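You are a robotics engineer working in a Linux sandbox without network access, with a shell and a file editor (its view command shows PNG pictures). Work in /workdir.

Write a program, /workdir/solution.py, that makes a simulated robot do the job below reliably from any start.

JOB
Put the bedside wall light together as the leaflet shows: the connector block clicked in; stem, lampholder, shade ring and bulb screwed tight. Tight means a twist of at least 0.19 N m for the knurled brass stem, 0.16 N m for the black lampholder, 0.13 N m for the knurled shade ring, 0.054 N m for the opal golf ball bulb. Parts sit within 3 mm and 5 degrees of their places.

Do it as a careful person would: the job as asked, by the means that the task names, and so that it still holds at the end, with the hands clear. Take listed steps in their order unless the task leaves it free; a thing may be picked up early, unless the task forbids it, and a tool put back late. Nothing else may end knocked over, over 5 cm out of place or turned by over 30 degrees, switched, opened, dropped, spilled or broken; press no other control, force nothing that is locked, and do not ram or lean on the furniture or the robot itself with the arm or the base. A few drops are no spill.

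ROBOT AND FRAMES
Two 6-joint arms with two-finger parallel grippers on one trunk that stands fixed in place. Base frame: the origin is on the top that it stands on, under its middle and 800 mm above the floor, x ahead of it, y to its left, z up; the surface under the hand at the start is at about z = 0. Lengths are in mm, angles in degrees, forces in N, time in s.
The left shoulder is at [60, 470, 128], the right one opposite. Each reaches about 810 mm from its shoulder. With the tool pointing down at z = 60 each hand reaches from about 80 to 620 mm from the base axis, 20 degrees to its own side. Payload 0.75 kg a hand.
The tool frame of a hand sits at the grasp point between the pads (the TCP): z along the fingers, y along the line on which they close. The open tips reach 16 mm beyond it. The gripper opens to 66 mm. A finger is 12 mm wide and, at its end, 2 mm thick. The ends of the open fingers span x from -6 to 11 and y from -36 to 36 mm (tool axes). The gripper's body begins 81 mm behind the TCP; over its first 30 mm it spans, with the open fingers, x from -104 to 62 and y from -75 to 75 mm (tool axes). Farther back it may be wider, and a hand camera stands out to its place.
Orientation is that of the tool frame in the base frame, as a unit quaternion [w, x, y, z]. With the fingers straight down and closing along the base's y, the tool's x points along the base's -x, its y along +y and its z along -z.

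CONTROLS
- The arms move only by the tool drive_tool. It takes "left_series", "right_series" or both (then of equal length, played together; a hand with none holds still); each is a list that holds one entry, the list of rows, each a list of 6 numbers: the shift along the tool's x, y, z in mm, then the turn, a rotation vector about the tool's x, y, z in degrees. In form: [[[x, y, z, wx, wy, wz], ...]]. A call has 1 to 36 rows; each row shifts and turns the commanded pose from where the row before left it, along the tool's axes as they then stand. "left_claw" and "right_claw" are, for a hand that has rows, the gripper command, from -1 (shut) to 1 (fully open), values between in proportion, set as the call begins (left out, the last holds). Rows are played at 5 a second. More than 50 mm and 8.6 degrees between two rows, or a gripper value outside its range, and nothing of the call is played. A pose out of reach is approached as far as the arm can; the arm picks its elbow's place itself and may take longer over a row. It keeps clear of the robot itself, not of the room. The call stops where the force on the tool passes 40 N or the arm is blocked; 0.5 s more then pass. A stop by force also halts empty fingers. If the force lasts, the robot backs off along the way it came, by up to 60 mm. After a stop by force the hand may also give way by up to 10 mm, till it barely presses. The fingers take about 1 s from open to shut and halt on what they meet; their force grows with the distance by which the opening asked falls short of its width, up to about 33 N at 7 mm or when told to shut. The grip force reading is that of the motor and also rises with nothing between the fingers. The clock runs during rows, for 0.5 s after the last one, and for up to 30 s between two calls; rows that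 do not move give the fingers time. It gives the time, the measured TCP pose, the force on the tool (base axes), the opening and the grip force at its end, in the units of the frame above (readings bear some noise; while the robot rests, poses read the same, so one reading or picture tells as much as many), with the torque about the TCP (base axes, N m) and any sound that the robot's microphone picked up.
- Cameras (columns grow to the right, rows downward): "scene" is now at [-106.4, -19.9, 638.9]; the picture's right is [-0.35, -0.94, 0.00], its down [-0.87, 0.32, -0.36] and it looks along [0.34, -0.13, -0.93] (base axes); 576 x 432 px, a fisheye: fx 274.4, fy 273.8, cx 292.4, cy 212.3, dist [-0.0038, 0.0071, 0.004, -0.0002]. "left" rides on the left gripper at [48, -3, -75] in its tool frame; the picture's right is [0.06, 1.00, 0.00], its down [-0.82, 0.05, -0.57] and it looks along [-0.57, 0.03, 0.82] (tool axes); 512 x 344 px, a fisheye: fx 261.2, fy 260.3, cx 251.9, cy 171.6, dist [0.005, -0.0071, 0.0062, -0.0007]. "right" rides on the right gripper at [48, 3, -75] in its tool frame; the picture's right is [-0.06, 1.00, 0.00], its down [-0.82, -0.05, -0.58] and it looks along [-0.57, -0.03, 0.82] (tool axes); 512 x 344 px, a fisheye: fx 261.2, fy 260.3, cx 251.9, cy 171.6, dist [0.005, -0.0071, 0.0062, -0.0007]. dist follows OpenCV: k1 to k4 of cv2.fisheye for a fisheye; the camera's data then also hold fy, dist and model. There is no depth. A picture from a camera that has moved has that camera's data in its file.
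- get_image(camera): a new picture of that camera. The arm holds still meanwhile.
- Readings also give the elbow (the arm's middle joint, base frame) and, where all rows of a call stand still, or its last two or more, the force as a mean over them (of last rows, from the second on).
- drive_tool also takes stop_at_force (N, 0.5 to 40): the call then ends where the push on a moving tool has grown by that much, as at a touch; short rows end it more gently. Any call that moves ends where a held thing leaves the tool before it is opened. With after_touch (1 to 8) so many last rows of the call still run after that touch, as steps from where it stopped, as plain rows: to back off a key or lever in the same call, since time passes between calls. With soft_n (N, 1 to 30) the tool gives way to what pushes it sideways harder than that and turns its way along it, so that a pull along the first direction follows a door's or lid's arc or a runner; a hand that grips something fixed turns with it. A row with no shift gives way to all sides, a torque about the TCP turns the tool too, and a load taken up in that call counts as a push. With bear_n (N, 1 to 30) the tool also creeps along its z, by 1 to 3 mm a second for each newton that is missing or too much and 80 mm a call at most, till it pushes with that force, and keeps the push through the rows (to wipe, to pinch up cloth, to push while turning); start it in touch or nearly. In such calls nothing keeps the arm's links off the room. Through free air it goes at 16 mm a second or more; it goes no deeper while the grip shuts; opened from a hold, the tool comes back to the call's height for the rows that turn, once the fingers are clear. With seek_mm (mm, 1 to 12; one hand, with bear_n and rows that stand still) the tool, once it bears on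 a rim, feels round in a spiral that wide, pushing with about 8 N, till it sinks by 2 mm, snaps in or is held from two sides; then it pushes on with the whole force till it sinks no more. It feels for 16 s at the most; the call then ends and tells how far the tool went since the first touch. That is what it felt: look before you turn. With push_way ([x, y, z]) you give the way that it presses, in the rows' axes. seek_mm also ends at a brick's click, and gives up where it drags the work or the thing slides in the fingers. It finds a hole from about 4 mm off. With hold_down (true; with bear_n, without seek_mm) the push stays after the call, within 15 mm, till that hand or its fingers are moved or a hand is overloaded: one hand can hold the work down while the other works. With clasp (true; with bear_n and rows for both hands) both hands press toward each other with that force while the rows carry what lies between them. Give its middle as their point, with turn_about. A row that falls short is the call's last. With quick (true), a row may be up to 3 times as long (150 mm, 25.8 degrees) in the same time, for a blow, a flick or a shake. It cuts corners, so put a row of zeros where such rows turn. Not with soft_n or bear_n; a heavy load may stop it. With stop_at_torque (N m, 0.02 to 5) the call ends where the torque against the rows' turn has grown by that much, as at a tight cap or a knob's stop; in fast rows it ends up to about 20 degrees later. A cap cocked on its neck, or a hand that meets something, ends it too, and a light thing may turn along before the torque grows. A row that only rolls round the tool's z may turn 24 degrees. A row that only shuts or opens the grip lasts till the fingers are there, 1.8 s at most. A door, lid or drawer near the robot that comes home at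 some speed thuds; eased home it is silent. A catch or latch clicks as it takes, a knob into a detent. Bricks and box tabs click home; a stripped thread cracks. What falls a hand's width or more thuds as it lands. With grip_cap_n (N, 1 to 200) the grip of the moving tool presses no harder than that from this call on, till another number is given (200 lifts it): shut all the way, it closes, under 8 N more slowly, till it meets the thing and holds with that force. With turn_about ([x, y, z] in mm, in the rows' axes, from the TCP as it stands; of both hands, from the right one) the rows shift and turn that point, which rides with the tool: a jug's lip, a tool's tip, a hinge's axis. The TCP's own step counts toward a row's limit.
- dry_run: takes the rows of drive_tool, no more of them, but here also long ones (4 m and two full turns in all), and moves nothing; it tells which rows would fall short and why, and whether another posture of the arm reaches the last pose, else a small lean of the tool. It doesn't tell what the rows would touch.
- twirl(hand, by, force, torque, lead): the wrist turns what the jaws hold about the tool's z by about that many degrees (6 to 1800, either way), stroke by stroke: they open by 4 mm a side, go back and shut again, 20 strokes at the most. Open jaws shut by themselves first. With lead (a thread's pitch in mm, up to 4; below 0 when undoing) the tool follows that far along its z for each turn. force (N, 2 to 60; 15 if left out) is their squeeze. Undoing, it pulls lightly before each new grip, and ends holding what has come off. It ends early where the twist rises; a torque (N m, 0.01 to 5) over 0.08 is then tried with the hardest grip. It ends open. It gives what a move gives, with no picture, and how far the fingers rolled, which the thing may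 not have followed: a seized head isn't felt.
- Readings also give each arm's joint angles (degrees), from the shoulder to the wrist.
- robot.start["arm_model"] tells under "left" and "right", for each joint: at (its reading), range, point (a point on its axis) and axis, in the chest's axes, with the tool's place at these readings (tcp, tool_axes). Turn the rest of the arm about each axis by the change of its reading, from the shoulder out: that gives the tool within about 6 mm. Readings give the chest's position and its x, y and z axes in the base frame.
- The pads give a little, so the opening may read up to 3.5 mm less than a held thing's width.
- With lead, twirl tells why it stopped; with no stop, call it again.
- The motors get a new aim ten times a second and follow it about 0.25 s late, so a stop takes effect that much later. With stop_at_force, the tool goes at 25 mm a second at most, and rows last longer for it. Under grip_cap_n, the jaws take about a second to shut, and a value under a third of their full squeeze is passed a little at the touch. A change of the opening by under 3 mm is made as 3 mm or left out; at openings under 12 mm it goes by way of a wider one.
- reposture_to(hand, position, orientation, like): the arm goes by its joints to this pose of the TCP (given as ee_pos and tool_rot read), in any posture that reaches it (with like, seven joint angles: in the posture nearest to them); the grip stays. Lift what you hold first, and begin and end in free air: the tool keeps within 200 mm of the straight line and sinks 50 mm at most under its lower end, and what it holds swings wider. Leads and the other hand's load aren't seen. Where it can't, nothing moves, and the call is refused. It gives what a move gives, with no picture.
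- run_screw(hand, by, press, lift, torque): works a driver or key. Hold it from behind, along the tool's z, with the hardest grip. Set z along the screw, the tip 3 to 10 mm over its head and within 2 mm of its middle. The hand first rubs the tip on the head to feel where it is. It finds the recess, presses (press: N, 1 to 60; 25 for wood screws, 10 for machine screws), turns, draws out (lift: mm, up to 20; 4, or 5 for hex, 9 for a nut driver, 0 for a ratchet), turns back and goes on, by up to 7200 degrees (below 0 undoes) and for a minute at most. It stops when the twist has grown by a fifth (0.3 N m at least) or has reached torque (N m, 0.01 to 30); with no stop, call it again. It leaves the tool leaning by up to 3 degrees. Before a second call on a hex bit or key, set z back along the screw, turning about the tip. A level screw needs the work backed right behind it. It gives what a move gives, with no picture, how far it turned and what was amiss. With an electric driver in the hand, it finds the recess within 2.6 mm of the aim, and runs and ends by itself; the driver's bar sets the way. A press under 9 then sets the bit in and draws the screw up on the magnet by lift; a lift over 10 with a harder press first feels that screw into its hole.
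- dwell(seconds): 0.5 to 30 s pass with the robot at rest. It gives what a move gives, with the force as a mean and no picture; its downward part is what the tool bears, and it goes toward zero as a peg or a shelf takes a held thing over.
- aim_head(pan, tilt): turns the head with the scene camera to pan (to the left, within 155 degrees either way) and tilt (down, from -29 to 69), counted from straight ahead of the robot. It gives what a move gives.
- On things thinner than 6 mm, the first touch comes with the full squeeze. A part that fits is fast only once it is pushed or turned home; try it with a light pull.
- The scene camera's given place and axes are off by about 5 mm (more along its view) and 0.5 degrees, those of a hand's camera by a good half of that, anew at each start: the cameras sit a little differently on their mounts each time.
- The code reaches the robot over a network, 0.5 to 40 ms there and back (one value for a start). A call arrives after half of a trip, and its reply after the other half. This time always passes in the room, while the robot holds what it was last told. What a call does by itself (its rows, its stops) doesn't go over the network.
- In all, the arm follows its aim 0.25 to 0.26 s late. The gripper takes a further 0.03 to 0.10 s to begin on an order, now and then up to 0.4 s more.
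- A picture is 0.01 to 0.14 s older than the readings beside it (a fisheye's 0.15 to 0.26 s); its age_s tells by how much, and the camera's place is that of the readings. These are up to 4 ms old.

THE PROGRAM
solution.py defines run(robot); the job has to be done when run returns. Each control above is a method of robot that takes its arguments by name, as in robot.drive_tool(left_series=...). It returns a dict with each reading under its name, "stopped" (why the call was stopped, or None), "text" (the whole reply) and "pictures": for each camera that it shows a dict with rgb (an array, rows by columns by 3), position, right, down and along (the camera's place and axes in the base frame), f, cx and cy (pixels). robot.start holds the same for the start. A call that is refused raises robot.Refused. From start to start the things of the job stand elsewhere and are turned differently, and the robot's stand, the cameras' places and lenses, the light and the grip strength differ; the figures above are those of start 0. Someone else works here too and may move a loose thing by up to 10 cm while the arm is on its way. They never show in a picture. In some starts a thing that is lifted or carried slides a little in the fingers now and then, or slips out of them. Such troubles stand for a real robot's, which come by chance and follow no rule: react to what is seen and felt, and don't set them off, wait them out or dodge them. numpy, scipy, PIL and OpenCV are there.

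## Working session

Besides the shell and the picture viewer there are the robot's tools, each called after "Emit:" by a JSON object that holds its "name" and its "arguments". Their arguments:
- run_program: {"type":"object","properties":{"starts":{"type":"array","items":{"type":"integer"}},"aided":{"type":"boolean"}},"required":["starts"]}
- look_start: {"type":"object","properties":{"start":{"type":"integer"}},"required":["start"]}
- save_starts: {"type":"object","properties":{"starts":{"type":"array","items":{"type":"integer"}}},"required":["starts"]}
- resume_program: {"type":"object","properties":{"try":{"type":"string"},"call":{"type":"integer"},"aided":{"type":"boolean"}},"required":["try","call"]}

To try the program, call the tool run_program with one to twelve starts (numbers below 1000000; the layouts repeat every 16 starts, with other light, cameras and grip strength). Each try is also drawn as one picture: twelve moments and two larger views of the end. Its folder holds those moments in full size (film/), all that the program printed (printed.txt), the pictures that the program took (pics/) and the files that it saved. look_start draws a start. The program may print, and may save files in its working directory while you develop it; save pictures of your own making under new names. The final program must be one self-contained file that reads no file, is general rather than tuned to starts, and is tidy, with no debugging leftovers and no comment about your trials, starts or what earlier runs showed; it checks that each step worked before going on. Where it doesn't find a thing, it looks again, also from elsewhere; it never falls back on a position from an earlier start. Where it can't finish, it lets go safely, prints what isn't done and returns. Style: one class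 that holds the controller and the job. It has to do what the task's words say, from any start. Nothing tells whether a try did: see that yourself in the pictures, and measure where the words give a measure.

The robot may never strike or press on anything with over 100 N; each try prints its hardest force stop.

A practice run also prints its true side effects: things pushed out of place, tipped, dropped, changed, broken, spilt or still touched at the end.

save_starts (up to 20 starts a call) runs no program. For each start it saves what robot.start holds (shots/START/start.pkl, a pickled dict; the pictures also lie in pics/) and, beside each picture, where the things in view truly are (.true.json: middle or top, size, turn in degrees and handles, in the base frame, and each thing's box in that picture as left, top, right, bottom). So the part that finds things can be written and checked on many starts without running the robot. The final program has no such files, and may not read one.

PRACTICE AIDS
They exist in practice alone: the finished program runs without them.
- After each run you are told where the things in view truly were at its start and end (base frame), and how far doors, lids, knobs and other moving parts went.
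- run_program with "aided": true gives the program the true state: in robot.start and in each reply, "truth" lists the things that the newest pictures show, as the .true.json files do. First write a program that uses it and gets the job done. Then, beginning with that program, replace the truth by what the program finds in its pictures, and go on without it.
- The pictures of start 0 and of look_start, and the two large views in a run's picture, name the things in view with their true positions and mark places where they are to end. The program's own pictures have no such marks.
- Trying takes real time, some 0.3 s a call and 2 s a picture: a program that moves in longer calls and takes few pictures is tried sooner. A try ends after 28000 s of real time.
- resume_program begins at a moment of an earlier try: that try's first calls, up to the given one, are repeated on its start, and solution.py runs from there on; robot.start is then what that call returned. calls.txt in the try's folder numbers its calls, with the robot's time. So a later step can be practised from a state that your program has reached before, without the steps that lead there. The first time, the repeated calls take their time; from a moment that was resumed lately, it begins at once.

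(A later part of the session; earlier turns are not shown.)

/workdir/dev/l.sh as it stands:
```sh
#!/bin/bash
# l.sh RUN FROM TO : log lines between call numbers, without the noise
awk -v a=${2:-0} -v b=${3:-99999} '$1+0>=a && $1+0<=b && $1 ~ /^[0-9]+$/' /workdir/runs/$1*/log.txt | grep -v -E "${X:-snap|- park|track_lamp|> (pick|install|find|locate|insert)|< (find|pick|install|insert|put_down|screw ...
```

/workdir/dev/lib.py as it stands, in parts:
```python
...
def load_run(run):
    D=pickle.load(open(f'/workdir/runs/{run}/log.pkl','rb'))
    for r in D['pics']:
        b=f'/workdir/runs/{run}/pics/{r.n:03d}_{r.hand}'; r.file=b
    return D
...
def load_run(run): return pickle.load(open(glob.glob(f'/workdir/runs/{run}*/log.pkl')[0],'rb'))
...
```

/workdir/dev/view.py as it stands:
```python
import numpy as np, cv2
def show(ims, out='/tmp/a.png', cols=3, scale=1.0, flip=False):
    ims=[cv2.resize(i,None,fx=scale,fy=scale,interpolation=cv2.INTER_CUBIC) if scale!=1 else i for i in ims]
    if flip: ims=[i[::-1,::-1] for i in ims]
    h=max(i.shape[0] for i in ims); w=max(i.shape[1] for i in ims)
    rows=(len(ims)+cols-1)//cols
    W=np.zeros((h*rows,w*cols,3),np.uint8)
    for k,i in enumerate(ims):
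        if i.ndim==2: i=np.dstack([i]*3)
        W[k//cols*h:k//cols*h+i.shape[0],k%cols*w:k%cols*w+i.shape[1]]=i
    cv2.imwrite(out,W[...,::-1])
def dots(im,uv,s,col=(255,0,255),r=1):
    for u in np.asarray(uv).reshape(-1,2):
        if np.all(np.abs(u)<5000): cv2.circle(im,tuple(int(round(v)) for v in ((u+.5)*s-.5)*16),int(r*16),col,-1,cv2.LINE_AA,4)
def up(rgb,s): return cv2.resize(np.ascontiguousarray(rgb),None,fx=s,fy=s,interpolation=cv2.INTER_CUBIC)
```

```bash
cd /workdir; dev/l.sh 017_start0 149 240; echo; grep -n "> screw" runs/017_start{1,3,6}/log.txt
```

```text
 149 302 - measure_held fit(0.70 of 44 x[0.1 -0.2 -2.1 0.3 -0.5 0.0]) stem: mine [-0.6 0.1 108.7] t0.3 ERR [0.4 -1.9 0.7] t1 y-166 grip <[-0.2 -0.4 36.3] t179.2 h180> 
 149 302 - carry [l [-0.8 0.3 117.5] t1 r-165 foot [-0.5 0.1 81.2] t0.3 o23.6 F[-3.9 8.5 -1.7] tw-0.01] 
 150 304 - hover [l [0.4 -0.1 105.8] t0 r-165 foot [0.7 -0.2 69.5] t0.3 o23.6 F[1.5 -1.8 2.1] tw-0.03] 
 151 306 - lower <[0.7 -0.1 62.6] t0.1 h92> [l [0.5 0.1 98.9] t1 r-165 foot [0.7 -0.1 62.6] t0.1 o23.6 F[4.6 -11.2 1.1] tw0.02] 
 152 308 - shut [l [0.4 0.2 98.8] t1 r-165 foot [0.6 -0.1 62.5] t0.2 o23.9 F[4.4 -10.1 0.9] tw-0.04] 
 152 308 > screw left stem
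 154 314 - stroke False [l [1.0 0.2 97.1] t1 r164 o23.9 F[1.5 -2.3 6.2] tw-0.01] 
 158 320 fit stem <[0.0 0.0 61.2] t0.0 h0> -> <[0.2 -0.1 60.9] t0.6 h-0> 0.44 of 101
 161 326 - shut [l [-0.0 -0.6 94.8] t0 r-165 o24.2 F[-3.3 9.8 0.2] tw0.00] 
 161 326 - regrip [l [-0.0 -0.6 94.8] t0 r-165 o24.2 F[-3.3 9.8 0.2] tw0.00] stem: mine [0.0 0.0 88.7] t0.0 ERR [0.0 0.0 0.7] t0 y-136 
 163 332 - stroke True [l [0.8 -0.7 92.9] t1 r164 o24.2 F[2.1 -5.7 8.6] tw0.08] 
 164 334 - shut [l [0.8 -0.7 92.9] t1 r165 o23.9 F[0.1 -1.0 5.7] tw0.05] 
 165 335 roll to 167.5 at 167.1 tw 0.03
 166 336 roll to 170.0 at 169.7 tw 0.05
 167 337 roll to 172.5 at 172.1 tw 0.09
 168 338 roll to 174.6 at 172.1 tw 0.23
 168 338 - tighten False [l [0.7 -0.8 93.0] t0 r172 o23.9 F[0.7 -2.9 7.6] tw0.23] 
 172 344 fit stem <[0.0 0.0 59.8] t0.0 h0> -> <[0.4 0.0 59.7] t1.3 h-0> 0.51 of 103
 177 351 - shut [l [-0.3 -1.6 94.9] t1 r-165 o24.2 F[4.8 -10.8 -0.6] tw0.03] 
 177 351 - regrip [l [-0.3 -1.6 94.9] t1 r-165 o24.2 F[4.8 -10.8 -0.6] tw0.03] stem: mine [0.0 0.0 87.3] t0.0 ERR [0.0 0.0 0.3] t0 y-112 
 179 357 - stroke False [l [1.3 -2.2 94.5] t1 r164 o23.9 F[2.2 -4.4 0.5] tw0.02] 
 183 363 fit stem <[0.0 0.0 58.4] t0.0 h0> -> <[-0.4 -0.7 55.8] t2.1 h0> 0.57 of 103
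 188 370 - shut [l [0.3 -0.1 92.9] t0 r-165 o24.2 F[1.6 -5.3 1.1] tw0.00] 
 188 370 - regrip [l [0.3 -0.1 92.9] t0 r-165 o24.2 F[1.6 -5.3 1.1] tw0.00] stem: mine [0.0 0.0 84.6] t0.0 ERR [0.0 0.0 -0.4] t0 y-83 
 190 376 - stroke False [l [-0.0 -0.2 91.2] t0 r164 o24.2 F[-2.1 2.7 1.5] tw-0.01] 
 194 382 fit stem <[0.0 0.0 56.0] t0.0 h0> -> <[0.1 0.5 54.5] t1.1 h0> 0.57 of 86
 198 388 - shut [l [0.3 -0.8 89.4] t0 r-165 o24.5 F[0.2 -0.4 1.9] tw-0.01] 
 198 388 - regrip [l [0.3 -0.8 89.4] t0 r-165 o24.5 F[0.2 -0.4 1.9] tw-0.01] stem: mine [0.0 0.0 83.5] t0.0 ERR [0.0 0.0 -0.5] t0 y-51 
 200 394 - stroke False [l [1.4 -1.5 86.6] t1 r164 o24.8 F[0.8 2.8 1.5] tw0.07] 
 204 400 fit stem <[0.0 0.0 56.0] t0.0 h0> -> <[-0.0 0.0 53.7] t1.0 h-0> 0.61 of 88
 208 406 - shut [l [0.4 0.2 90.7] t0 r-165 o23.9 F[1.7 -1.8 7.5] tw-0.01] 
 208 406 - regrip [l [0.4 0.2 90.7] t0 r-165 o23.9 F[1.7 -1.8 7.5] tw-0.01] stem: mine [0.0 0.0 83.5] t0.0 ERR [0.0 0.0 0.5] t0 y-169 
 210 407 !! stopped in row 22 (left hand): the held thing left the tool; the commanded pose is now the measured one | None
 210 414 - stroke stopped in row 22 (left hand): the held thing left the tool; the commanded pose [l [2.2 -1.8 89.4] t1 r151 o0.0 F[2.6 -6.0 0.5] tw0.00] 
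 211 416 - shut [l [2.3 -1.8 89.3] t1 r151 o0.0 F[2.8 -6.0 1.2] tw0.00] 
 212 417 roll to 153.4 at 152.8 tw 0.03
 213 418 roll to 155.9 at 155.0 tw 0.06
 214 419 roll to 158.3 at 157.6 tw 0.00
 214 419 - tighten False [l [2.2 -2.2 90.5] t1 r158 o0.0 F[-0.4 3.5 -2.0] tw0.00] 
 218 425 fit stem <[0.0 0.0 56.0] t0.0 h0> -> <[-0.2 0.0 55.0] t0.4 h-0> 0.39 of 67
 221 428 !! stopped in row 5 (left hand): the force on the tool passed its limit at 45 N (the readings are from after the stop); the commanded pose is now the measured one | None
 221 430 XX regrip the hand met something [l [9.9 5.9 106.0] t1 r-164 o36.0 F[-0.3 0.7 -0.4] tw-0.08]
 221 430 > recover move(left tilt 0 w 24 final True <[-104.0 100.3 12.3] t0.0 h-75> -> <[0.0 0.0 56.0] t0.0 h-75>)
 225 436 < recover 
 225 436 == MARK inspect stem
 225 436 > inspect stem
 229 445 fit stem <[0.0 0.0 56.0] t0.0 h0> -> <[1.3 -0.9 54.8] t2.2 h0> 0.19 of 182
 229 445 fit stem <[0.0 0.0 59.8] t0.0 h0> -> <[1.9 -1.2 60.5] t4.4 h0> 0.17 of 215
 229 445 fit stem <[0.0 0.0 63.7] t0.0 h0> -> <[0.2 -0.6 64.2] t1.2 h-0> 0.15 of 220
 229 445 fit stem <[0.0 0.0 67.5] t0.0 h0> -> <[1.2 -0.9 67.4] t5.2 h0> 0.16 of 217
 229 445 < inspect False stem: mine [0.3 0.2 87.9] t4.4 ERR [0.3 0.2 4.9] t0 y-177 
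 229 445 == MARK find stem
 237 462 < locate False stem: mine [-40.3 33.9 48.2] t86.8 ERR [-40.3 33.9 -34.8] t0 y-177 

runs/017_start1/log.txt:364: 308  517   > screw right stem
runs/017_start3/log.txt:200: 146  302   > screw left stem
runs/017_start6/log.txt:207: 152  325   > screw left stem
```

```bash
cd /workdir; grep -n "ROLL_FRICTION =\|STROKE\b.*=" src/*.py | head; X="snap|- park|- withdraw|- release|- shut" dev/l.sh 017_start1 306 390 | head -50; echo;  X="snap|- park|- withdraw|- release|- shut" dev/l.sh 017_start3 145 230 | head -50
```

```text
src/e_room.py:75:STROKE, ROLL_FRICTION = 330., .04
src/p_job.py:63:            self.roll(arm, STROKE / 2, 15, stop_at_torque=limit)
 306 513 - hover [r [0.4 1.5 103.7] t1 r-164 foot [-0.7 -0.0 70.1] t0.1 o23.9 F[6.1 9.9 -1.6] tw-0.02] 
 307 515 - lower <[-0.9 -0.5 63.7] t0.3 h-139> [r [-0.0 1.0 97.3] t2 r-164 foot [-0.9 -0.5 63.7] t0.3 o23.9 F[-0.9 -1.1 -0.3] tw0.03] 
 307 515 < insert <[-0.9 -0.5 56.0] t0.0 h-139> [r [-0.0 1.0 97.3] t2 r-164 foot [-0.9 -0.5 63.7] t0.3 o23.9 F[-0.9 -1.1 -0.3] tw0.03] 
 308 517 > screw right stem
 310 523 - stroke False [r [-0.5 0.2 92.3] t2 r164 o24.2 F[1.2 0.4 0.4] tw0.05] 
 314 529 fit stem <[0.0 0.0 62.3] t0.0 h0> -> <[0.9 0.6 62.3] t0.4 h-0> 0.67 of 101
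 319 536 - regrip [r [-1.3 -1.1 94.6] t0 r-165 o23.9 F[-2.4 -5.0 -0.1] tw0.02] stem: mine [0.0 0.0 89.8] t0.0 ERR [0.0 -0.0 1.8] t0 y-31 
 322 547 - stroke True [r [-1.0 -1.8 93.2] t1 r165 o23.9 F[-5.7 -9.9 -4.3] tw0.09] 
 324 551 roll to 167.7 at 167.2 tw 0.04
 325 552 roll to 170.2 at 169.6 tw 0.08
 326 553 roll to 172.4 at 172.0 tw 0.03
 327 554 roll to 174.9 at 174.6 tw 0.05
 327 554 - tighten False [r [-1.1 -1.2 93.2] t1 r175 o23.6 F[-6.1 -9.0 -3.8] tw0.05] 
 331 560 fit stem <[0.0 0.0 61.0] t0.0 h0> -> <[0.9 0.7 61.1] t0.4 h-0> 0.68 of 100
 334 565 - regrip [r [-0.3 -1.0 94.2] t0 r-165 o24.2 F[3.4 6.3 0.1] tw0.00] stem: mine [0.0 0.0 88.5] t0.0 ERR [0.0 0.0 1.5] t0 y-11 
 336 571 - stroke False [r [-0.7 -0.9 93.4] t0 r164 o24.2 F[-1.7 -0.3 0.1] tw0.02] 
 340 577 fit stem <[0.0 0.0 59.7] t0.0 h0> -> <[0.2 0.2 59.9] t0.1 h-0> 0.69 of 102
 345 584 - regrip [r [-0.6 -0.9 92.5] t1 r-165 o24.2 F[-3.2 -4.7 0.6] tw0.03] stem: mine [0.0 0.0 87.3] t0.0 ERR [0.0 0.0 1.3] t0 y20 
 347 589 - stroke False [r [-1.1 -0.9 91.1] t0 r165 o24.2 F[-0.8 -3.8 2.0] tw0.03] 
 351 595 fit stem <[0.0 0.0 58.4] t0.0 h0> -> <[0.1 0.2 58.6] t0.3 h0> 0.67 of 102
 356 602 - regrip [r [0.6 0.7 93.6] t0 r-165 o23.9 F[3.3 3.3 0.2] tw0.06] stem: mine [0.0 0.0 86.0] t0.0 ERR [0.0 0.0 1.0] t0 y51 
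 358 610 - stroke True [r [0.0 0.4 92.4] t0 r164 o24.2 F[-1.7 -3.2 -1.2] tw0.22] 
 360 613 roll to 166.5 at 165.1 tw 0.32
 361 614 roll to 166.9 at 165.4 tw 0.27
 362 615 roll to 167.5 at 166.0 tw 0.26
 363 616 roll to 168.0 at 166.7 tw 0.25
 364 617 roll to 168.8 at 167.5 tw 0.20
 365 618 roll to 169.9 at 168.9 tw 0.23
 366 619 roll to 170.8 at 169.4 tw 0.21
 367 620 roll to 171.9 at 170.6 tw 0.27
 368 622 roll to 172.4 at 171.0 tw 0.25
 369 623 roll to 173.1 at 171.6 tw 0.32
 370 624 roll to 173.5 at 172.0 tw 0.26
 371 625 roll to 174.1 at 172.5 tw 0.32
 371 625 - tighten False [r [0.1 0.3 92.4] t0 r173 o23.6 F[3.3 4.3 6.5] tw0.32] 
 375 631 fit stem <[0.0 0.0 57.1] t0.0 h0> -> <[0.9 0.5 57.8] t0.1 h0> 0.68 of 102
 379 637 - regrip [r [0.0 -0.5 90.6] t0 r-165 o23.9 F[-1.5 -3.3 1.4] tw0.01] stem: mine [0.0 0.0 84.9] t0.0 ERR [0.0 -0.0 1.9] t0 y-129 
 381 638 !! stopped in row 15 (right hand): the held thing left the tool; the commanded pose is now the measured one | None
 381 644 - stroke stopped in row 15 (right hand): the held thing left the tool; the commanded pose [r [-11.9 4.4 88.3] t1 r44 o0.0 F[-1.6 -3.9 -0.8] tw-0.01] 
 383 647 roll to 46.8 at 46.6 tw 0.01
 384 648 roll to 49.3 at 48.8 tw 0.05
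 385 649 roll to 51.8 at 51.6 tw 0.02
 385 649 - tighten False [r [-12.7 5.4 88.4] t1 r52 o0.0 F[0.9 3.0 1.1] tw0.02] 
 389 654 fit stem <[0.0 0.0 56.1] t0.0 h0> -> <[-0.1 -0.3 55.9] t0.5 h-0> 0.08 of 102

 145 300 - lower <[0.5 -0.1 61.6] t0.2 h100> [l [0.6 -0.3 95.4] t0 r-165 foot [0.5 -0.1 61.6] t0.2 o23.4 F[2.1 -3.3 2.2] tw-0.03] 
 145 300 < insert <[0.5 -0.1 56.0] t0.0 h100> [l [0.6 -0.3 95.4] t0 r-165 foot [0.5 -0.1 61.6] t0.2 o23.4 F[2.1 -3.3 2.2] tw-0.03] 
 146 302 > screw left stem
 148 308 - stroke False [l [1.1 -0.2 94.0] t0 r165 o23.8 F[2.3 -5.5 11.6] tw-0.00] 
 152 315 fit stem <[0.0 0.0 60.3] t0.0 h0> -> <[0.8 0.2 61.5] t1.0 h-0> 0.51 of 101
 155 320 - regrip [l [0.5 0.4 96.6] t0 r-165 o24.1 F[2.2 -4.1 0.0] tw-0.03] stem: mine [0.0 0.0 88.4] t0.0 ERR [0.0 0.0 0.4] t0 y141 
 157 326 - stroke False [l [0.8 1.9 95.5] t0 r164 o24.1 F[-0.5 1.3 0.2] tw0.03] 
 161 332 fit stem <[0.0 0.0 59.5] t0.0 h0> -> <[0.8 0.7 60.7] t1.2 h0> 0.51 of 100
 166 339 - regrip [l [0.4 0.4 92.1] t1 r-165 o24.1 F[-0.8 2.6 1.1] tw-0.03] stem: mine [0.0 0.0 87.6] t0.0 ERR [0.0 0.0 0.6] t0 y171 
 168 345 - stroke False [l [1.1 0.7 90.5] t1 r164 o24.1 F[1.9 -3.3 7.8] tw-0.00] 
 172 351 fit stem <[0.0 0.0 58.7] t0.0 h0> -> <[1.1 0.7 60.0] t1.8 h0> 0.46 of 100
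 175 356 - regrip [l [0.4 -0.5 95.4] t0 r-165 o24.1 F[-0.5 3.1 -1.4] tw-0.03] stem: mine [0.0 0.0 86.9] t0.0 ERR [0.0 0.0 0.9] t0 y-155 
 177 362 - stroke False [l [1.3 0.3 94.1] t0 r164 o24.1 F[0.2 1.5 0.2] tw0.02] 
 181 368 fit stem <[0.0 0.0 58.0] t0.0 h0> -> <[1.2 1.0 57.8] t0.9 h-0> 0.60 of 99
 186 374 - regrip [l [0.9 0.3 92.1] t0 r-165 o24.1 F[5.9 -8.3 -0.2] tw-0.02] stem: mine [0.0 0.0 85.4] t0.0 ERR [0.0 0.0 1.4] t0 y-126 
 188 382 - stroke True [l [1.5 1.1 90.3] t0 r164 o24.1 F[3.7 -5.6 1.4] tw0.18] 
 190 385 roll to 166.6 at 165.7 tw 0.31
 191 386 roll to 167.0 at 165.8 tw 0.31
 192 387 roll to 167.4 at 166.0 tw 0.30
 193 388 roll to 167.8 at 166.8 tw 0.27
 194 390 roll to 168.3 at 167.0 tw 0.30
 195 391 roll to 168.7 at 167.5 tw 0.29
 196 392 roll to 169.1 at 168.0 tw 0.26
 197 393 roll to 169.7 at 168.4 tw 0.28
 198 394 roll to 170.1 at 168.9 tw 0.21
 199 395 roll to 171.1 at 170.0 tw 0.23
 200 396 roll to 172.0 at 170.8 tw 0.23
 201 398 roll to 172.8 at 171.8 tw 0.22
 202 399 roll to 173.8 at 172.9 tw 0.19
 203 400 roll to 175.0 at 174.0 tw 0.16
 203 400 - tighten False [l [1.3 1.5 90.4] t0 r174 o23.8 F[0.1 -0.5 0.1] tw0.16] 
 207 406 fit stem <[0.0 0.0 56.5] t0.0 h0> -> <[0.5 0.8 56.7] t0.7 h-0> 0.54 of 95
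 212 413 - regrip [l [0.1 0.8 89.8] t0 r-165 o24.1 F[5.5 -12.3 -0.1] tw0.03] stem: mine [0.0 0.0 84.1] t0.0 ERR [0.0 0.0 1.1] t0 y106 
 214 414 !! stopped in row 16 (left hand): the held thing left the tool; the commanded pose is now the measured one | None
 214 418 - stroke stopped in row 16 (left hand): the held thing left the tool; the commanded pose [l [13.5 8.4 89.0] t1 r50 o0.0 F[0.8 -5.0 1.2] tw0.00] 
 216 422 roll to 52.1 at 51.5 tw 0.07
 217 423 roll to 54.4 at 53.9 tw 0.00
 218 424 roll to 56.9 at 56.2 tw 0.01
 218 424 - tighten False [l [14.2 8.6 88.6] t1 r56 o0.0 F[0.3 0.1 0.0] tw0.01] 
 222 430 fit stem <[0.0 0.0 56.0] t0.0 h0> -> <[-0.9 -0.6 56.8] t1.2 h-0> 0.13 of 71
 227 438 XX regrip it is no longer on its thread [l [3.4 2.9 87.8] t1 r-165 o0.0 F[1.7 1.6 3.7] tw0.02]
 227 438 > recover move(left tilt 0 w 24 final True <[-105.7 48.9 12.1] t0.0 h-75> -> <[0.0 0.0 56.0] t0.0 h-60>)
```

```bash
cd /workdir; X="snap|- park|- withdraw|- release|- shut" dev/l.sh 017_start6 150 240 | head -50; echo; X="snap|- park|- withdraw|- release|- shut" dev/l.sh 014_start0 140 240 | grep -A45 "> screw" | head -50
```

```text
 150 321 - hover [l [-0.9 1.8 103.2] t1 r-165 foot [0.3 0.4 70.0] t0.1 o23.7 F[2.8 -5.6 -2.5] tw-0.03] 
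 151 323 - lower <[0.3 0.2 63.0] t0.3 h95> [l [-0.9 1.9 96.2] t1 r-165 foot [0.3 0.2 63.0] t0.3 o23.7 F[2.4 -4.5 9.3] tw-0.04] 
 151 323 < insert <[0.3 0.2 56.0] t0.0 h95> [l [-0.9 1.9 96.2] t1 r-165 foot [0.3 0.2 63.0] t0.3 o23.7 F[2.4 -4.5 9.3] tw-0.04] 
 152 325 > screw left stem
 155 337 - stroke False [l [-1.4 1.7 95.3] t1 r164 o24.0 F[3.4 -10.9 -1.8] tw-0.01] 
 159 343 fit stem <[0.0 0.0 61.7] t0.0 h0> -> <[-1.1 0.2 60.9] t1.1 h0> 0.27 of 100
 162 349 - regrip [l [-0.2 -0.8 96.0] t0 r-165 o24.2 F[-1.1 2.8 2.7] tw0.02] stem: mine [0.0 0.0 89.2] t0.0 ERR [0.0 0.0 1.2] t0 y23 
 164 354 - stroke False [l [-0.4 -1.0 94.3] t0 r165 o24.2 F[-1.3 1.3 1.5] tw0.01] 
 168 360 fit stem <[0.0 0.0 60.3] t0.0 h0> -> <[-0.6 0.4 59.0] t0.8 h0> 0.27 of 102
 172 367 - regrip [l [0.3 0.2 93.7] t0 r-165 o24.2 F[-3.2 6.0 -0.4] tw0.00] stem: mine [0.0 0.0 87.8] t0.0 ERR [0.0 0.0 0.8] t0 y53 
 174 373 - stroke False [l [-0.1 0.3 92.4] t0 r165 o24.2 F[0.5 -2.7 5.5] tw0.07] 
 178 379 fit stem <[0.0 0.0 58.9] t0.0 h0> -> <[1.3 0.7 57.7] t2.1 h-0> 0.27 of 101
 180 383 - regrip [l [-0.3 -0.8 94.2] t0 r-165 o24.0 F[2.6 -8.6 0.1] tw0.03] stem: mine [0.0 0.0 86.4] t0.0 ERR [0.0 0.0 0.4] t0 y84 
 182 389 - stroke False [l [-0.8 -0.3 93.1] t0 r164 o24.0 F[1.1 -0.7 0.1] tw0.06] 
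 186 395 fit stem <[0.0 0.0 57.5] t0.0 h0> -> <[-0.6 0.0 53.9] t0.5 h-0> 0.66 of 84
 188 399 - regrip [l [0.1 0.3 90.4] t0 r-165 o24.2 F[-1.5 2.8 3.7] tw0.03] stem: mine [0.0 0.0 83.5] t0.0 ERR [0.0 0.0 -0.5] t0 y114 
 190 406 - stroke False [l [1.6 -3.2 90.8] t1 r165 o7.2 F[0.3 -4.2 2.1] tw0.06] 
 191 406 !! stopped in row 1 (left hand): the held thing left the tool; the commanded pose is now the measured one | None
 194 412 fit stem <[0.0 0.0 56.0] t0.0 h0> -> <[-0.8 -0.8 53.7] t0.4 h-0> 0.26 of 70
 197 415 !! stopped in row 5 (left hand): the force on the tool passed its limit at 43 N (the readings are from after the stop); the commanded pose is now the measured one | None
 197 417 XX regrip the hand met something [l [6.0 3.9 105.6] t1 r-164 o36.2 F[1.6 -1.1 1.1] tw-0.09]
 197 417 > recover move(left tilt 0 w 24 final True <[-102.1 150.0 12.5] t0.0 h-75> -> <[0.0 0.0 56.0] t0.0 h-75>)
 201 423 < recover 
 201 423 == MARK inspect stem
 201 423 > inspect stem
 205 431 fit stem <[0.0 0.0 56.0] t0.0 h0> -> <[-2.0 1.6 56.2] t5.9 h0> 0.12 of 210
 205 431 fit stem <[0.0 0.0 59.8] t0.0 h0> -> <[0.3 1.7 59.9] t1.2 h0> 0.12 of 220
 205 431 fit stem <[0.0 0.0 63.7] t0.0 h0> -> <[-1.1 1.9 62.1] t0.9 h-0> 0.12 of 220
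 205 431 fit stem <[0.0 0.0 67.5] t0.0 h0> -> <[-1.6 2.5 68.1] t1.4 h-0> 0.08 of 221
 205 431 < inspect False stem: mine [0.8 1.4 87.4] t1.2 ERR [0.8 1.4 4.4] t0 y-17 
 205 431 == MARK find stem
 205 431 > find stem
 205 431 > locate stem [0.8 1.4 87.4]
 207 433 < locate False stem: mine [0.8 1.4 87.4] t1.2 ERR [0.8 1.4 4.4] t0 y-17 
 209 438 - survey 
 209 438 > locate stem [74.9 102.0 39.5]
 213 447 < locate False stem: mine [206.9 -32.3 15.0] t107.4 ERR [206.9 -32.3 -68.0] t0 y-17 
 213 447 > locate stem [0.8 1.4 87.4]
 219 457 < locate False stem: mine [-35.8 22.6 27.3] t89.1 ERR [-35.8 22.6 -55.7] t0 y-17 
 228 474 > locate stem [19.5 158.8 23.5]
 231 480 < locate False stem: unknown; true [0.0 0.0 83.0] 
 231 480 > locate stem [0.3 90.5 43.8]
 235 487 < locate True stem: mine [-18.9 50.5 44.1] t91.6 ERR [-18.9 50.5 -38.9] t0 y-17 
 235 487 < find cpu 7
 235 487 - choose_move move(left tilt 105 w 24 final False <[-46.4 50.9 44.9] t91.6 h-1> -> <[-105.0 -27.5 24.1] t90.0 h90>) 
 235 487 > pick stem move(left tilt 105 w 24 final False <[-46.4 50.9 44.9] t91.6 h-1> -> <[-105.0 -27.5 24.1] t90.0 h90>)
 238 498 - confirm (<[-49.2 47.2 44.9] t91.6 h0>,4.2) [l [-50.0 49.9 97.1] t14 r96 o65.9 F[2.8 -9.6 0.0] tw0.06] stem: mine [-21.8 47.3 44.1] t91.6 ERR [-21.8 47.3 -38.9] t0 y-17 

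 189 348 > screw left stem
 191 355 - stroke False [l [1.7 -1.7 93.9] t1 r164 o23.9 F[1.4 -1.7 6.9] tw0.04] 
 195 361 fit stem <[0.0 0.0 62.6] t0.0 h0> -> <[0.6 0.6 59.3] t1.3 h0> 0.45 of 105
 198 366 - regrip [l [-0.6 -0.0 96.8] t0 r-165 o24.2 F[5.0 -12.0 -0.5] tw-0.03] stem: mine [0.0 0.0 90.1] t0.0 ERR [0.0 0.0 2.1] t0 y-133 
 200 373 - stroke False [l [-0.9 0.9 95.6] t1 r164 o24.2 F[-0.8 2.8 0.0] tw0.04] 
 204 379 fit stem <[0.0 0.0 61.2] t0.0 h0> -> <[1.0 0.0 60.1] t1.0 h-0> 0.50 of 102
 208 385 - regrip [l [0.7 0.7 93.4] t0 r-164 o23.9 F[1.0 -2.8 7.6] tw0.04] stem: mine [0.0 0.0 88.2] t0.0 ERR [0.0 0.0 1.2] t0 y-102 
 210 391 - stroke False [l [0.8 0.9 90.9] t0 r164 o23.9 F[2.6 -4.7 5.6] tw0.02] 
 214 397 fit stem <[0.0 0.0 59.3] t0.0 h0> -> <[1.4 0.4 59.2] t1.5 h-0> 0.53 of 96
 218 403 - regrip [l [0.5 0.2 94.3] t1 r-165 o24.2 F[2.1 -4.7 0.4] tw-0.02] stem: mine [0.0 0.0 86.7] t0.0 ERR [0.0 0.0 0.7] t0 y-69 
 220 409 - stroke False [l [0.8 0.6 93.2] t1 r164 o24.2 F[1.2 -4.1 0.1] tw0.01] 
 224 415 fit stem <[0.0 0.0 57.8] t0.0 h0> -> <[0.6 0.7 58.1] t0.7 h-0> 0.51 of 102
 228 422 - regrip [l [-0.0 -0.1 90.2] t0 r-165 o24.2 F[4.5 -9.4 0.3] tw0.00] stem: mine [0.0 0.0 85.5] t0.0 ERR [0.0 0.0 1.5] t0 y-38 
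 230 429 - stroke True [l [0.2 0.7 89.9] t0 r164 o24.2 F[-3.5 11.8 -0.1] tw0.12] 
 232 432 roll to 166.4 at 165.0 tw 0.23
 233 433 roll to 167.3 at 166.2 tw 0.23
 234 434 roll to 168.2 at 166.9 tw 0.29
 235 435 roll to 168.6 at 167.0 tw 0.29
 236 436 roll to 169.0 at 167.7 tw 0.26
 237 437 roll to 169.6 at 168.1 tw 0.31
 238 438 roll to 170.0 at 168.2 tw 0.30
 239 440 roll to 170.4 at 168.6 tw 0.32
 240 441 roll to 170.8 at 168.9 tw 0.27
```

```bash
cd /workdir; ls runs/017_start1 runs/014_start0; cat runs/014_start0/calls.txt | sed -n 228,250p | cut -c1-200; python3 - <<'E'
import pickle
exec(open('dev/lib.py').read())
D=load_run('014_start0')
print(D.keys() if isinstance(D,dict) else vars(D).keys())
c=D['calls']
print(c[231][2]['text'])
print(D['pics'][-1].truth['knurled brass stem'] if 'knurled brass stem' in D['pics'][-1].truth else D['pics'][-1].truth.keys())
E
```

```text
runs/014_start0:
calls.txt
film
film.png
log.pkl
log.txt
pics
printed.txt
solution.py

runs/017_start1:
calls.txt
film
film.png
log.pkl
log.txt
pics
printed.txt
solution.py
228 421.6 s drive_tool
229 422.3 s drive_tool
230 428.6 s drive_tool
231 430.7 s drive_tool
232 431.8 s drive_tool
233 432.9 s drive_tool
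234 434.1 s drive_tool
235 435.2 s drive_tool
236 436.3 s drive_tool
237 437.4 s drive_tool
238 438.5 s drive_tool
239 439.6 s drive_tool
240 440.7 s drive_tool
241 441.9 s drive_tool
242 443.0 s drive_tool
243 443.9 s drive_tool
244 445.4 s drive_tool
245 447.5 s drive_tool
246 449.2 s drive_tool
247 453.0 s drive_tool
248 453.0 s get_image
249 458.4 s drive_tool
250 458.4 s get_image
dict_keys(['pics', 'calls', 'marks', 'base'])Traceback (most recent call last):
  File "<stdin>", line 6, in <module>
IndexError: list index out of range
```

```bash
cd /workdir; python3 - <<'E'
import pickle
exec(open('dev/lib.py').read())
D=load_run('017_start3')
c=D['calls']
print(c[191][2]['text'])
print(D['pics'][-1].truth.keys())
for k,v in D['pics'][-1].truth.items():
    if 'stem' in k: print(v)
np.set_printoptions(precision=2,suppress=True,linewidth=200)
for i in range(185,204):
    n,k,r=c[i]
    print(i+1,n,r.get('time'),r.get('left_joint angles'),r.get('left_moment'),r.get('left_wrist_force'),r.get('left_opening'),r.get('left_grasp_force'), np.sum(k['left_series'][0],0) if 'left_series' in k else '')
E
```

```text
time: 387.4
left_ee_pos: [261.6, -7.8, 87.4]
left_tool_rot: [-0.016, 0.891, -0.453, 0.001]
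left_wrist_force: [-0.3, 2.1, 0.6]
left_moment: [-0.23, -0.07, 0.29]
left_opening: 23.8
left_grasp_force: 31.7
left_joint angles: [67.7, 36.5, 0.0, 62.5, -1.5, 82.1, -166.0]
left_elbow: [145.9, 261.0, 334.2]
right_ee_pos: [-0.7, -281.6, 236.5]
right_tool_rot: [-0.005, 0.803, -0.596, -0.003]
right_wrist_force: [0.3, 0.3, 0.3]
right_moment: [0.0, -0.02, 0.05]
right_opening: 66.1
right_grasp_force: 0.1
right_joint angles: [108.1, -31.0, 0.0, 117.1, -0.3, 93.3, 1.2]
right_elbow: [92.1, -567.8, 415.9]
left joints allow a turn about the tool's z of: [0.0, -340.0]
chest position: [-0.1, -0.1, 128.1]
chest axes: [[1.0, 0.0, 0.0], [0.0, 1.0, 0.0], [0.0, 0.0, 1.0]]
head pan, tilt: [0.0, 60.1]
dict_keys(['brass wall light cover', 'brass lampholder cup', 'enamel dish shade', 'lever connector block', 'knurled brass stem', 'black lampholder', 'knurled shade ring', 'opal golf ball bulb', 'arbor press ram', 'oak wall light pattress', 'wall kit board', 'drill driver chuck', 'bedside wall light leaflet', 'laser level switch', 'drill driver trigger', 'arbor press lever', 'drill driver', 'drill driver direction switch', 'glue gun switch', 'drill driver battery release button', 'glue gun trigger', 'dowel joint block', 'glue gun', 'laser level', 'fluted dowel', 'drill driver battery', 'opened caulk cartridge', 'spare battery release button', 'glue stick', 'spare battery', 'socket tester', 'glue gun cord', 'caulk gun', 'battery charger', 'glue gun plug'])
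{'name': 'knurled brass stem', 'centre': [273.0, -32.0, 88.0], 'size': [25.0, 25.0, 55.0], 'yaw': 103.0, 'tilt': 3, 'foot_top_z': [60.0, 117.0]}
186 drive_tool 374.4 [67.7, 36.5, 0.0, 62.0, -1.4, 82.5, 165.3] [0.09, -0.17, -0.02] [5.9, -8.3, -0.2] 24.1 16.3 [0. 0. 0. 0. 0. 0.]
187 drive_tool 375.2 [67.7, 36.5, 0.0, 62.1, -1.3, 82.5, 165.3] [0.22, 0.14, -0.05] [2.9, -6.1, 1.9] 24.1 15.9 [-1.03 -1.35  9.83 -0.03 -1.03 -0.06]
188 drive_tool 381.9 [67.7, 36.5, 0.0, 62.5, -1.5, 82.1, -163.8] [0.18, 0.06, 0.18] [3.7, -5.6, 1.4] 24.1 15.7 [  0.     0.     0.     0.     0.   330.45]
189 drive_tool 384.0 [67.7, 36.5, 0.0, 62.5, -1.5, 82.1, -164.4] [-0.03, -0.02, 0.15] [-0.3, 0.3, -0.6] 23.8 31.8 [0. 0. 0. 0. 0. 0.]
190 drive_tool 385.1 [67.7, 36.5, 0.0, 62.5, -1.5, 82.1, -165.7] [-0.06, -0.01, 0.31] [0.3, -0.5, 0.4] 23.8 31.5 [0.   0.   0.   0.   0.   1.58]
191 drive_tool 386.3 [67.7, 36.5, 0.0, 62.5, -1.5, 82.1, -165.8] [0.01, -0.02, 0.31] [0.7, -1.5, 0.3] 23.8 31.1 [0.  0.  0.  0.  0.  0.4]
192 drive_tool 387.4 [67.7, 36.5, 0.0, 62.5, -1.5, 82.1, -166.0] [-0.23, -0.07, 0.29] [-0.3, 2.1, 0.6] 23.8 31.7 [0.  0.  0.  0.  0.  0.4]
193 drive_tool 388.5 [67.7, 36.5, 0.0, 62.5, -1.5, 82.2, -166.8] [-0.18, -0.08, 0.26] [0.5, 2.1, -0.3] 23.8 31.4 [0.  0.  0.  0.  0.  0.4]
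194 drive_tool 389.6 [67.7, 36.5, 0.0, 62.5, -1.5, 82.2, -167.0] [-0.19, -0.03, 0.3] [-0.6, 2.7, -0.1] 23.8 31.7 [0.   0.   0.   0.   0.   0.55]
195 drive_tool 390.7 [67.7, 36.5, 0.0, 62.5, -1.5, 82.2, -167.5] [-0.08, 0.0, 0.29] [0.6, 0.0, -0.8] 23.8 32.1 [0.  0.  0.  0.  0.  0.4]
196 drive_tool 391.9 [67.7, 36.5, 0.0, 62.5, -1.5, 82.2, -168.0] [-0.03, -0.04, 0.26] [0.9, 0.9, 0.1] 23.8 32.0 [0.  0.  0.  0.  0.  0.4]
197 drive_tool 393.0 [67.7, 36.5, 0.0, 62.5, -1.5, 82.2, -168.4] [-0.06, -0.02, 0.28] [0.8, 0.7, -0.4] 23.8 31.6 [0.   0.   0.   0.   0.   0.58]
198 drive_tool 394.1 [67.7, 36.5, 0.0, 62.5, -1.5, 82.2, -168.9] [-0.07, -0.02, 0.21] [0.9, -0.8, 0.3] 23.8 31.7 [0.  0.  0.  0.  0.  0.4]
199 drive_tool 395.2 [67.7, 36.5, 0.0, 62.5, -1.5, 82.2, -170.0] [-0.1, -0.02, 0.23] [-0.7, 0.7, 0.5] 23.8 31.2 [0.   0.   0.   0.   0.   1.03]
200 drive_tool 396.4 [67.7, 36.5, 0.0, 62.5, -1.5, 82.2, -170.8] [-0.07, -0.05, 0.23] [0.1, 0.8, 0.7] 23.8 31.3 [0.   0.   0.   0.   0.   0.85]
201 drive_tool 397.5 [67.7, 36.5, 0.0, 62.5, -1.5, 82.2, -171.8] [-0.2, 0.06, 0.22] [0.6, 0.3, 0.0] 23.4 30.7 [0.   0.   0.   0.   0.   0.84]
202 drive_tool 398.6 [67.7, 36.5, 0.0, 62.5, -1.5, 82.3, -172.9] [-0.12, 0.02, 0.19] [0.8, 0.7, 0.9] 23.8 31.1 [0.   0.   0.   0.   0.   0.95]
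203 drive_tool 399.7 [67.7, 36.5, 0.0, 62.5, -1.5, 82.3, -174.0] [-0.11, 0.01, 0.16] [0.1, -0.5, 0.1] 23.8 31.6 [0.   0.   0.   0.   0.   1.22]
204 drive_tool 400.6 [67.7, 36.5, 0.0, 62.5, -1.5, 82.3, -174.0] [-0.21, -0.07, 0.06] [-1.3, 3.6, 0.0] 23.8 31.2 [ 0.07 -0.81  0.01  0.11  0.01 -0.84]
```

```bash
cd /workdir; python3 - <<'E'
import pickle
exec(open('dev/lib.py').read())
for run,a,b in (('017_start3',140,225),('017_start1',300,395),('017_start0',150,230),('017_start6',150,200)):
    D=load_run(run); print(run)
    for p in D['pics']:
        if a<=p.n<=b:
            t=p.truth
            print(' ',p.n,*['%s %s y%d t%d%s |'%(k.split()[-1],[int(x) for x in t[k]['centre']],t[k]['yaw'],t[k]['tilt'],'' if k in p.fresh else '(old)') for k in ('knurled brass stem','brass wall light cover','oak wall light pattress','wall kit board')])
E
```

```text
017_start3
  142 stem [258, -12, 111] y111 t1 | cover [258, -12, 43] y90 t0 | pattress [259, -11, 40] y-90 t0 | board [260, -10, 14] y-90 t0 |
  152 stem [259, -11, 88] y141 t0 | cover [258, -11, 43] y90 t0 | pattress [259, -11, 40] y-90 t0 | board [260, -10, 14] y-90 t0 |
  161 stem [259, -9, 87] y171 t0 | cover [258, -10, 43] y90 t0 | pattress [259, -9, 40] y-90 t0 | board [260, -10, 14] y-90 t0 |
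  172 stem [259, -9, 85] y-155 t0 | cover [258, -10, 43] y90 t0 | pattress [259, -9, 40] y-90 t0 | board [260, -10, 14] y-90 t0 |
  181 stem [259, -9, 84] y-126 t0 | cover [258, -10, 43] y90 t0 | pattress [259, -9, 40] y-90 t0 | board [260, -10, 14] y-90 t0 |
  207 stem [260, -11, 83] y105 t0 | cover [259, -11, 43] y89 t0 | pattress [260, -11, 40] y-91 t0 | board [260, -10, 14] y-90 t0 |
  222 stem [273, -33, 83] y105 t0 | cover [272, -34, 43] y90 t0 | pattress [273, -33, 40] y-90 t0 | board [272, -33, 14] y-90 t0 |
017_start1
  304 stem [309, -60, 98] y-62 t4 | cover [308, -60, 43] y90 t0 | pattress [309, -60, 40] y-90 t0 | board [309, -60, 14] y-90 t0 |
  314 stem [309, -60, 88] y-31 t0 | cover [308, -60, 43] y89 t0 | pattress [309, -60, 40] y-91 t0 | board [309, -60, 14] y-90 t0 |
  331 stem [309, -60, 87] y-11 t0 | cover [308, -60, 43] y90 t0 | pattress [309, -60, 40] y-90 t0 | board [309, -60, 14] y-90 t0 |
  340 stem [309, -61, 86] y20 t0 | cover [308, -61, 43] y90 t0 | pattress [309, -61, 40] y-90 t0 | board [309, -60, 14] y-90 t0 |
  351 stem [309, -61, 84] y51 t0 | cover [308, -61, 43] y90 t0 | pattress [309, -61, 40] y-90 t0 | board [309, -60, 14] y-90 t0 |
  375 stem [309, -60, 83] y-129 t0 | cover [309, -60, 43] y89 t0 | pattress [309, -60, 40] y-91 t0 | board [309, -60, 14] y-90 t0 |
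  389 stem [292, -21, 84] y-131 t1 | cover [291, -21, 43] y87 t1 | pattress [292, -21, 41] y-93 t1 | board [293, -22, 14] y-93 t0 |
017_start0
  158 stem [260, -10, 88] y-136 t0 | cover [261, -11, 43] y-91 t0 | pattress [260, -10, 40] y-91 t0 | board [260, -10, 14] y-90 t0 |
  172 stem [260, -10, 87] y-113 t0 | cover [260, -11, 43] y-91 t0 | pattress [260, -10, 40] y-90 t0 | board [260, -10, 14] y-90 t0 |
  183 stem [260, -11, 85] y-83 t0 | cover [261, -12, 43] y-90 t0 | pattress [260, -11, 40] y-90 t0 | board [261, -12, 14] y-90 t0 |
  194 stem [260, -11, 84] y-51 t0 | cover [261, -12, 43] y-90 t0 | pattress [260, -11, 40] y-90 t0 | board [261, -12, 14] y-90 t0 |
  204 stem [261, -12, 83] y-169 t0 | cover [262, -13, 43] y-91 t0 | pattress [261, -12, 40] y-91 t0 | board [261, -12, 14] y-90 t0 |
  218 stem [244, -29, 101] y-177 t14 | cover [244, -19, 62] y-90 t14 | pattress [244, -18, 59] y-90 t14 | board [244, -9, 14] y-90 t0 |
  227 stem [245, -10, 83] y-177 t0 | cover [246, -11, 43] y-90 t0 | pattress [245, -10, 40] y-90 t0 | board [244, -9, 14] y-90 t0 |
  229 stem [245, -10, 83] y-177 t0 | cover [246, -11, 43] y-90 t0 | pattress [245, -10, 40] y-90 t0 | board [244, -9, 14] y-90 t0 |
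017_start6
  159 stem [259, -10, 88] y23 t0 | cover [260, -11, 43] y-90 t0 | pattress [259, -10, 40] y-90 t0 | board [260, -10, 14] y-90 t0 |
  168 stem [260, -10, 87] y53 t0 | cover [260, -11, 43] y-90 t0 | pattress [260, -10, 40] y-90 t0 | board [260, -10, 14] y-90 t0 |
  178 stem [261, -9, 85] y84 t0 | cover [261, -10, 43] y-90 t0 | pattress [261, -9, 40] y-90 t0 | board [260, -9, 14] y-90 t0 |
  186 stem [260, -9, 84] y114 t0 | cover [260, -10, 43] y-90 t0 | pattress [260, -9, 40] y-90 t0 | board [259, -9, 14] y-90 t0 |
  194 stem [239, -28, 101] y-16 t14 | cover [240, -19, 61] y-90 t14 | pattress [240, -18, 59] y-91 t14 | board [240, -10, 14] y-91 t0 |
```

```bash
cd /workdir; grep -c twirl runs/*/calls.txt | grep -v ":0"; python3 - <<'E'
import pickle
for run in ('008_start0','009_start0'):
    D=pickle.load(open('runs/%s/log.pkl'%run,'rb'))
    c=D['calls'] if 'calls' in D else D['log']
    for i,x in enumerate(c):
        if x[0]=='twirl':
            r=x[2]; print(run,i,x[1],c[i-1][2].get('time')); print('\n'.join(l for l in r['text'].split('\n') if not l.startswith(('right','chest','head','left_el'))) )
E
```

```text
runs/008_start0/calls.txt:2
008_start0 134 {'hand': 'left', 'by': 720, 'force': 20, 'torque': 0.25, 'lead': 1.0} None
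time: 276.4
left_ee_pos: [264.0, -8.0, 76.3]
left_tool_rot: [-0.01, 1.0, -0.007, 0.029]
left_wrist_force: [-1.5, 3.6, 0.3]
left_mean force: [-0.89, 2.67, 0.78]
left_moment: [-0.14, -0.03, 0.01]
left_opening: 66.0
left_grasp_force: 0.0
left_joint angles: [68.3, 36.1, 0.0, 65.4, -3.7, 78.4, -111.9]
fingers rolled: 202.0
strokes: 4
008_start0 136 {'hand': 'left', 'by': 720, 'force': 20, 'torque': 0.25, 'lead': 1.0} None
time: 339.3
left_ee_pos: [262.3, -8.6, 74.8]
left_tool_rot: [-0.017, 0.938, -0.346, 0.023]
left_wrist_force: [2.8, -3.9, 1.3]
left_mean force: [1.0, -1.09, 0.74]
left_moment: [0.16, 0.1, 0.03]
left_opening: 66.0
left_grasp_force: 0.1
left_joint angles: [68.4, 36.1, 0.0, 65.7, -3.4, 77.9, -151.5]
fingers rolled: 281.0
strokes: 5
```

```bash
cd /workdir; cat dev/ck.py; cat src/e_room.py | sed -n 40,80p; cat src/f_sight.py; python3 - <<'E'
import pickle,glob
for f in sorted(glob.glob('runs/01[5-7]*/log.pkl')):
    D=pickle.load(open(f,'rb'))
    print(f,[max(c[2].get(h+'_grasp_force',0) for c in D['calls']) for h in ('left','right')])
E
```

```text
"""ck.py RUN CALL -> writes /tmp/ck.py with the checkpoint"""
import sys,pickle,zlib,base64
D=pickle.load(open(__import__('glob').glob(f'/workdir/runs/{sys.argv[1]}*/log.pkl')[0],'rb'))
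if len(sys.argv)<3: print({k:v['tag'] for k,v in D['marks'].items()})
else: open('/tmp/ck.py','w').write('CHECKPOINT=%r\n'%base64.b64encode(zlib.compress(pickle.dumps(D['marks'][int(sys.argv[2])]))))
    """The least distance between balls and bodies, or enough where it is more."""
    for solids, T in bodies:
        local = apply(inv(T), balls[:, :3])
        for solid in solids:
            near = np.linalg.norm(local - solid.middle, axis=1) - balls[:, 3] < solid.radius + enough
            if near.any():
                enough = min(enough, np.min(solid.distance(local[near]) - balls[near, 3]))
    return enough


def cluster(balls):
    """A solid that is made of balls."""
    middle = balls[:, :3].mean(0)
    return Record(middle=middle, radius=np.max(np.linalg.norm(balls[:, :3] - middle, axis=1) + balls[:, 3]),
                  distance=lambda p: np.min(cdist(p, balls[:, :3]) - balls[:, 3], 1))


# The space round the kit's board that the arms keep out of: the table, the tools beyond
# the board's far side and ends, and the leaflet that leans there.
KEEP_OUT = [([box((-900, -900, -60), (900, 900, 0)),
              box((148, -385, 0), (400, -255, 32)), box((180, -365, 0), (400, -275, 420)),
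              box((150, 240, 0), (400, 700, 260)), box((20, 385, 170), (160, 455, 245)),
              box((-20, 480, 0), (160, 700, 110)), box((-120, -760, 0), (400, -570, 190))], np.eye(4)),
            ([box((0, -250, 0), (200, 250, 340))], shift(140) @ turn(y=36))]
MAST = [lathed([(0, 0), (50, 0), (50, 58), (42, 62), (42, 700), (0, 700)])]

# How far a hand stays back before a grasp, how much wider than a part it opens, how high it
# lifts a part, and how far over the lamp it brings one.
BACK, GAPE, LIFT, HOVER = 45., 16., 30., 14.

# The offsets at which a part is tried in turn till it goes in.
PECKS = [(0, 0), (0, 0)] + [(r * np.cos(a), r * np.sin(a)) for r, count in ((1.2, 5), (2.4, 7))
                            for a in np.arange(count) * 4 * np.pi / count]

# A stroke of the wrist in degrees, and the wrist's own friction in N m.
STROKE, ROLL_FRICTION = 330., .04

# How far a loose part may be from a first guess of its pose, in mm and degrees.
LOOSELY = (5, 5, 5, 7, 7, 10)


# ------------------------------------------------------------ hand cameras

SCATTER = np.array([.25, .25, .25, .07, .07, .07])


def hide_fingers(picture, mount, opening, border=7):
    points = finger_points(opening, np.arange(16, -90, -6.), 2, 4)
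    picture.hidden[:] = 0
    for finger in np.rint(project(picture, apply(inv(mount), points))).astype(np.int32):
        for a, b in zip(finger, finger[1:]):
            cv2.fillConvexPoly(picture.hidden, cv2.convexHull(np.vstack([a, b])), 1)
    picture.hidden = cv2.dilate(picture.hidden, cv2.getStructuringElement(cv2.MORPH_ELLIPSE, (2 * border + 1,) * 2))


def hide_balls(picture, balls):
    centres = apply(inv(picture.pose), balls[:, :3])
    radii = picture.focal[0] * (1.3 * balls[:, 3] + 12) / np.linalg.norm(centres, axis=1)
    for (u, v), radius in zip(project(picture, centres), radii):
        cv2.circle(picture.hidden, (int(u), int(v)), int(radius), 1, -1)


def sight_lamp(arm, picture, solids, others):
    """Tells where a hand's picture was taken from, and learns the arm's faults from it."""
    camera, slopes = camera_slopes(arm, picture.q)
    middle = apply(inv(camera), (0, 0, PLATE_TOP))
    lever = np.hstack([np.eye(3), np.radians(np.cross(np.eye(3), middle)).T]) @ slopes
    root = np.linalg.cholesky(4 * slopes @ arm.doubt @ slopes.T + np.diag(5.4 * SCATTER) ** 2)

    def unsure():
        return np.sqrt(np.linalg.eigvalsh(lever @ arm.doubt @ lever.T)[-1])

    def sight(x):
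        view = inv(camera @ twist(root @ x))
        return picture, solids, lambda x: inv(camera @ twist(root @ x)), [(body, view @ T) for body, T in others]

    picture.pose, starts, reaches = camera, [np.zeros(6)], (3, 2, 2)
    edges = visible_edges(picture, solids, inv(camera), sight(starts[0])[3])
    if len(edges) < 35 or np.linalg.norm(middle) > 330:
        return
    if unsure() * picture.focal[0] / np.linalg.norm(middle) > 1.8:
        trials, reaches = np.random.default_rng(0).normal(size=(2500, 6)) * .6, (6, 4, 3, 2, 2)
        trials[len(trials) // 2] = 0
        scores = edge_scores(picture, edges, np.array([inv(camera @ twist(root @ x)) for x in trials]), 2.5)
        starts = trials[np.argsort(-scores)[:3]]
    fit = max((fit_edges([sight(x)], np.ones(6), reaches, x) for x in starts), key=lambda f: f.support)
    if fit.share > .5 and fit.support > 25 and fit.x @ fit.x < 9:
        weight = np.linalg.inv(root).T @ fit.evidence @ np.linalg.inv(root)
        seen = camera @ twist(root @ fit.x)
        arm.sightings.append(Record(q=picture.q, camera=seen, weight=blurred(weight, SCATTER)))
        calibrate(arm)
        arm.sighted = arm.sighted or unsure() < .55
        camera = true_tool(arm, picture.q) @ true_mount(arm)
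        miss = np.linalg.solve(np.diag(SCATTER ** -2) + weight, weight @ untwist(inv(camera) @ seen))
        picture.pose = camera @ twist(miss)
runs/015_start0/log.pkl [0.1, 0.1]
runs/016_start0/log.pkl [33.8, 0.2]
runs/016_start1/log.pkl [33.5, 33.3]
runs/016_start3/log.pkl [33.5, 33.3]
runs/017_start0/log.pkl [33.7, 0.3]
runs/017_start1/log.pkl [33.7, 33.5]
runs/017_start3/log.pkl [33.5, 0.3]
runs/017_start6/log.pkl [28.4, 28.5]
```

```bash
cd /workdir; python3 dev/ck.py 017_start3; grep -c "slid" runs/017_start3/log.txt; sed -n 1,40p src/e_room.py | grep -n "def finger_points" -A14; grep -n "def finger_points" -A12 src/*.py | head -30
```

```text
{33: 'find connector block', 60: 'inspect connector block', 64: 'find brass cover', 91: 'inspect brass cover', 95: 'find stem', 125: 'find stem', 231: 'inspect stem', 235: 'find stem', 294: 'find stem', 313: 'find stem', 380: 'find stem', 422: 'stop'}
0
10:def finger_points(opening, levels, across=3, through=2):
11-    """Points of both fingers in the tool's frame, by side and level."""
12-    sections = np.array([np.interp(-np.array(levels), -FINGER[:, 0], column) for column in FINGER.T]).T
13-    return np.array([[[(x, side * (opening / 2 + y), z) for x in np.linspace(x0, x1, across)
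14-                       for y in np.linspace(y0, y1, through)] for z, x0, x1, y0, y1 in sections] for side in (-1, 1)])
15-
16-
17-# Balls (x, y, z, radius) round the gripper's rail, its cameras and the wrist.
18-HAND = np.array([(x, y, z, 5) for x in (-24, 0, 24) for y in np.linspace(-70, 70, 9) for z in (-86, -106)]
19-                + [(48, 0, -84, 14), (-50, 0, -132, 15), (-92, 0, -120, 26), (-82, 0, -138, 26),
20-                   (0, 0, -125, 32), (0, 0, -165, 34), (0, 0, -200, 38)])
21-
22-
23-def hand_balls(opening):
24-    fingers = finger_points(opening, (16.5, 10, 3, -5, -14, -24, -36, -50, -62, -74)).reshape(-1, 3)
src/e_room.py:10:def finger_points(opening, levels, across=3, through=2):
src/e_room.py-11-    """Points of both fingers in the tool's frame, by side and level."""
src/e_room.py-12-    sections = np.array([np.interp(-np.array(levels), -FINGER[:, 0], column) for column in FINGER.T]).T
src/e_room.py-13-    return np.array([[[(x, side * (opening / 2 + y), z) for x in np.linspace(x0, x1, across)
src/e_room.py-14-                       for y in np.linspace(y0, y1, through)] for z, x0, x1, y0, y1 in sections] for side in (-1, 1)])
src/e_room.py-15-
src/e_room.py-16-
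src/e_room.py-17-# Balls (x, y, z, radius) round the gripper's rail, its cameras and the wrist.
src/e_room.py-18-HAND = np.array([(x, y, z, 5) for x in (-24, 0, 24) for y in np.linspace(-70, 70, 9) for z in (-86, -106)]
src/e_room.py-19-                + [(48, 0, -84, 14), (-50, 0, -132, 15), (-92, 0, -120, 26), (-82, 0, -138, 26),
src/e_room.py-20-                   (0, 0, -125, 32), (0, 0, -165, 34), (0, 0, -200, 38)])
src/e_room.py-21-
src/e_room.py-22-
```

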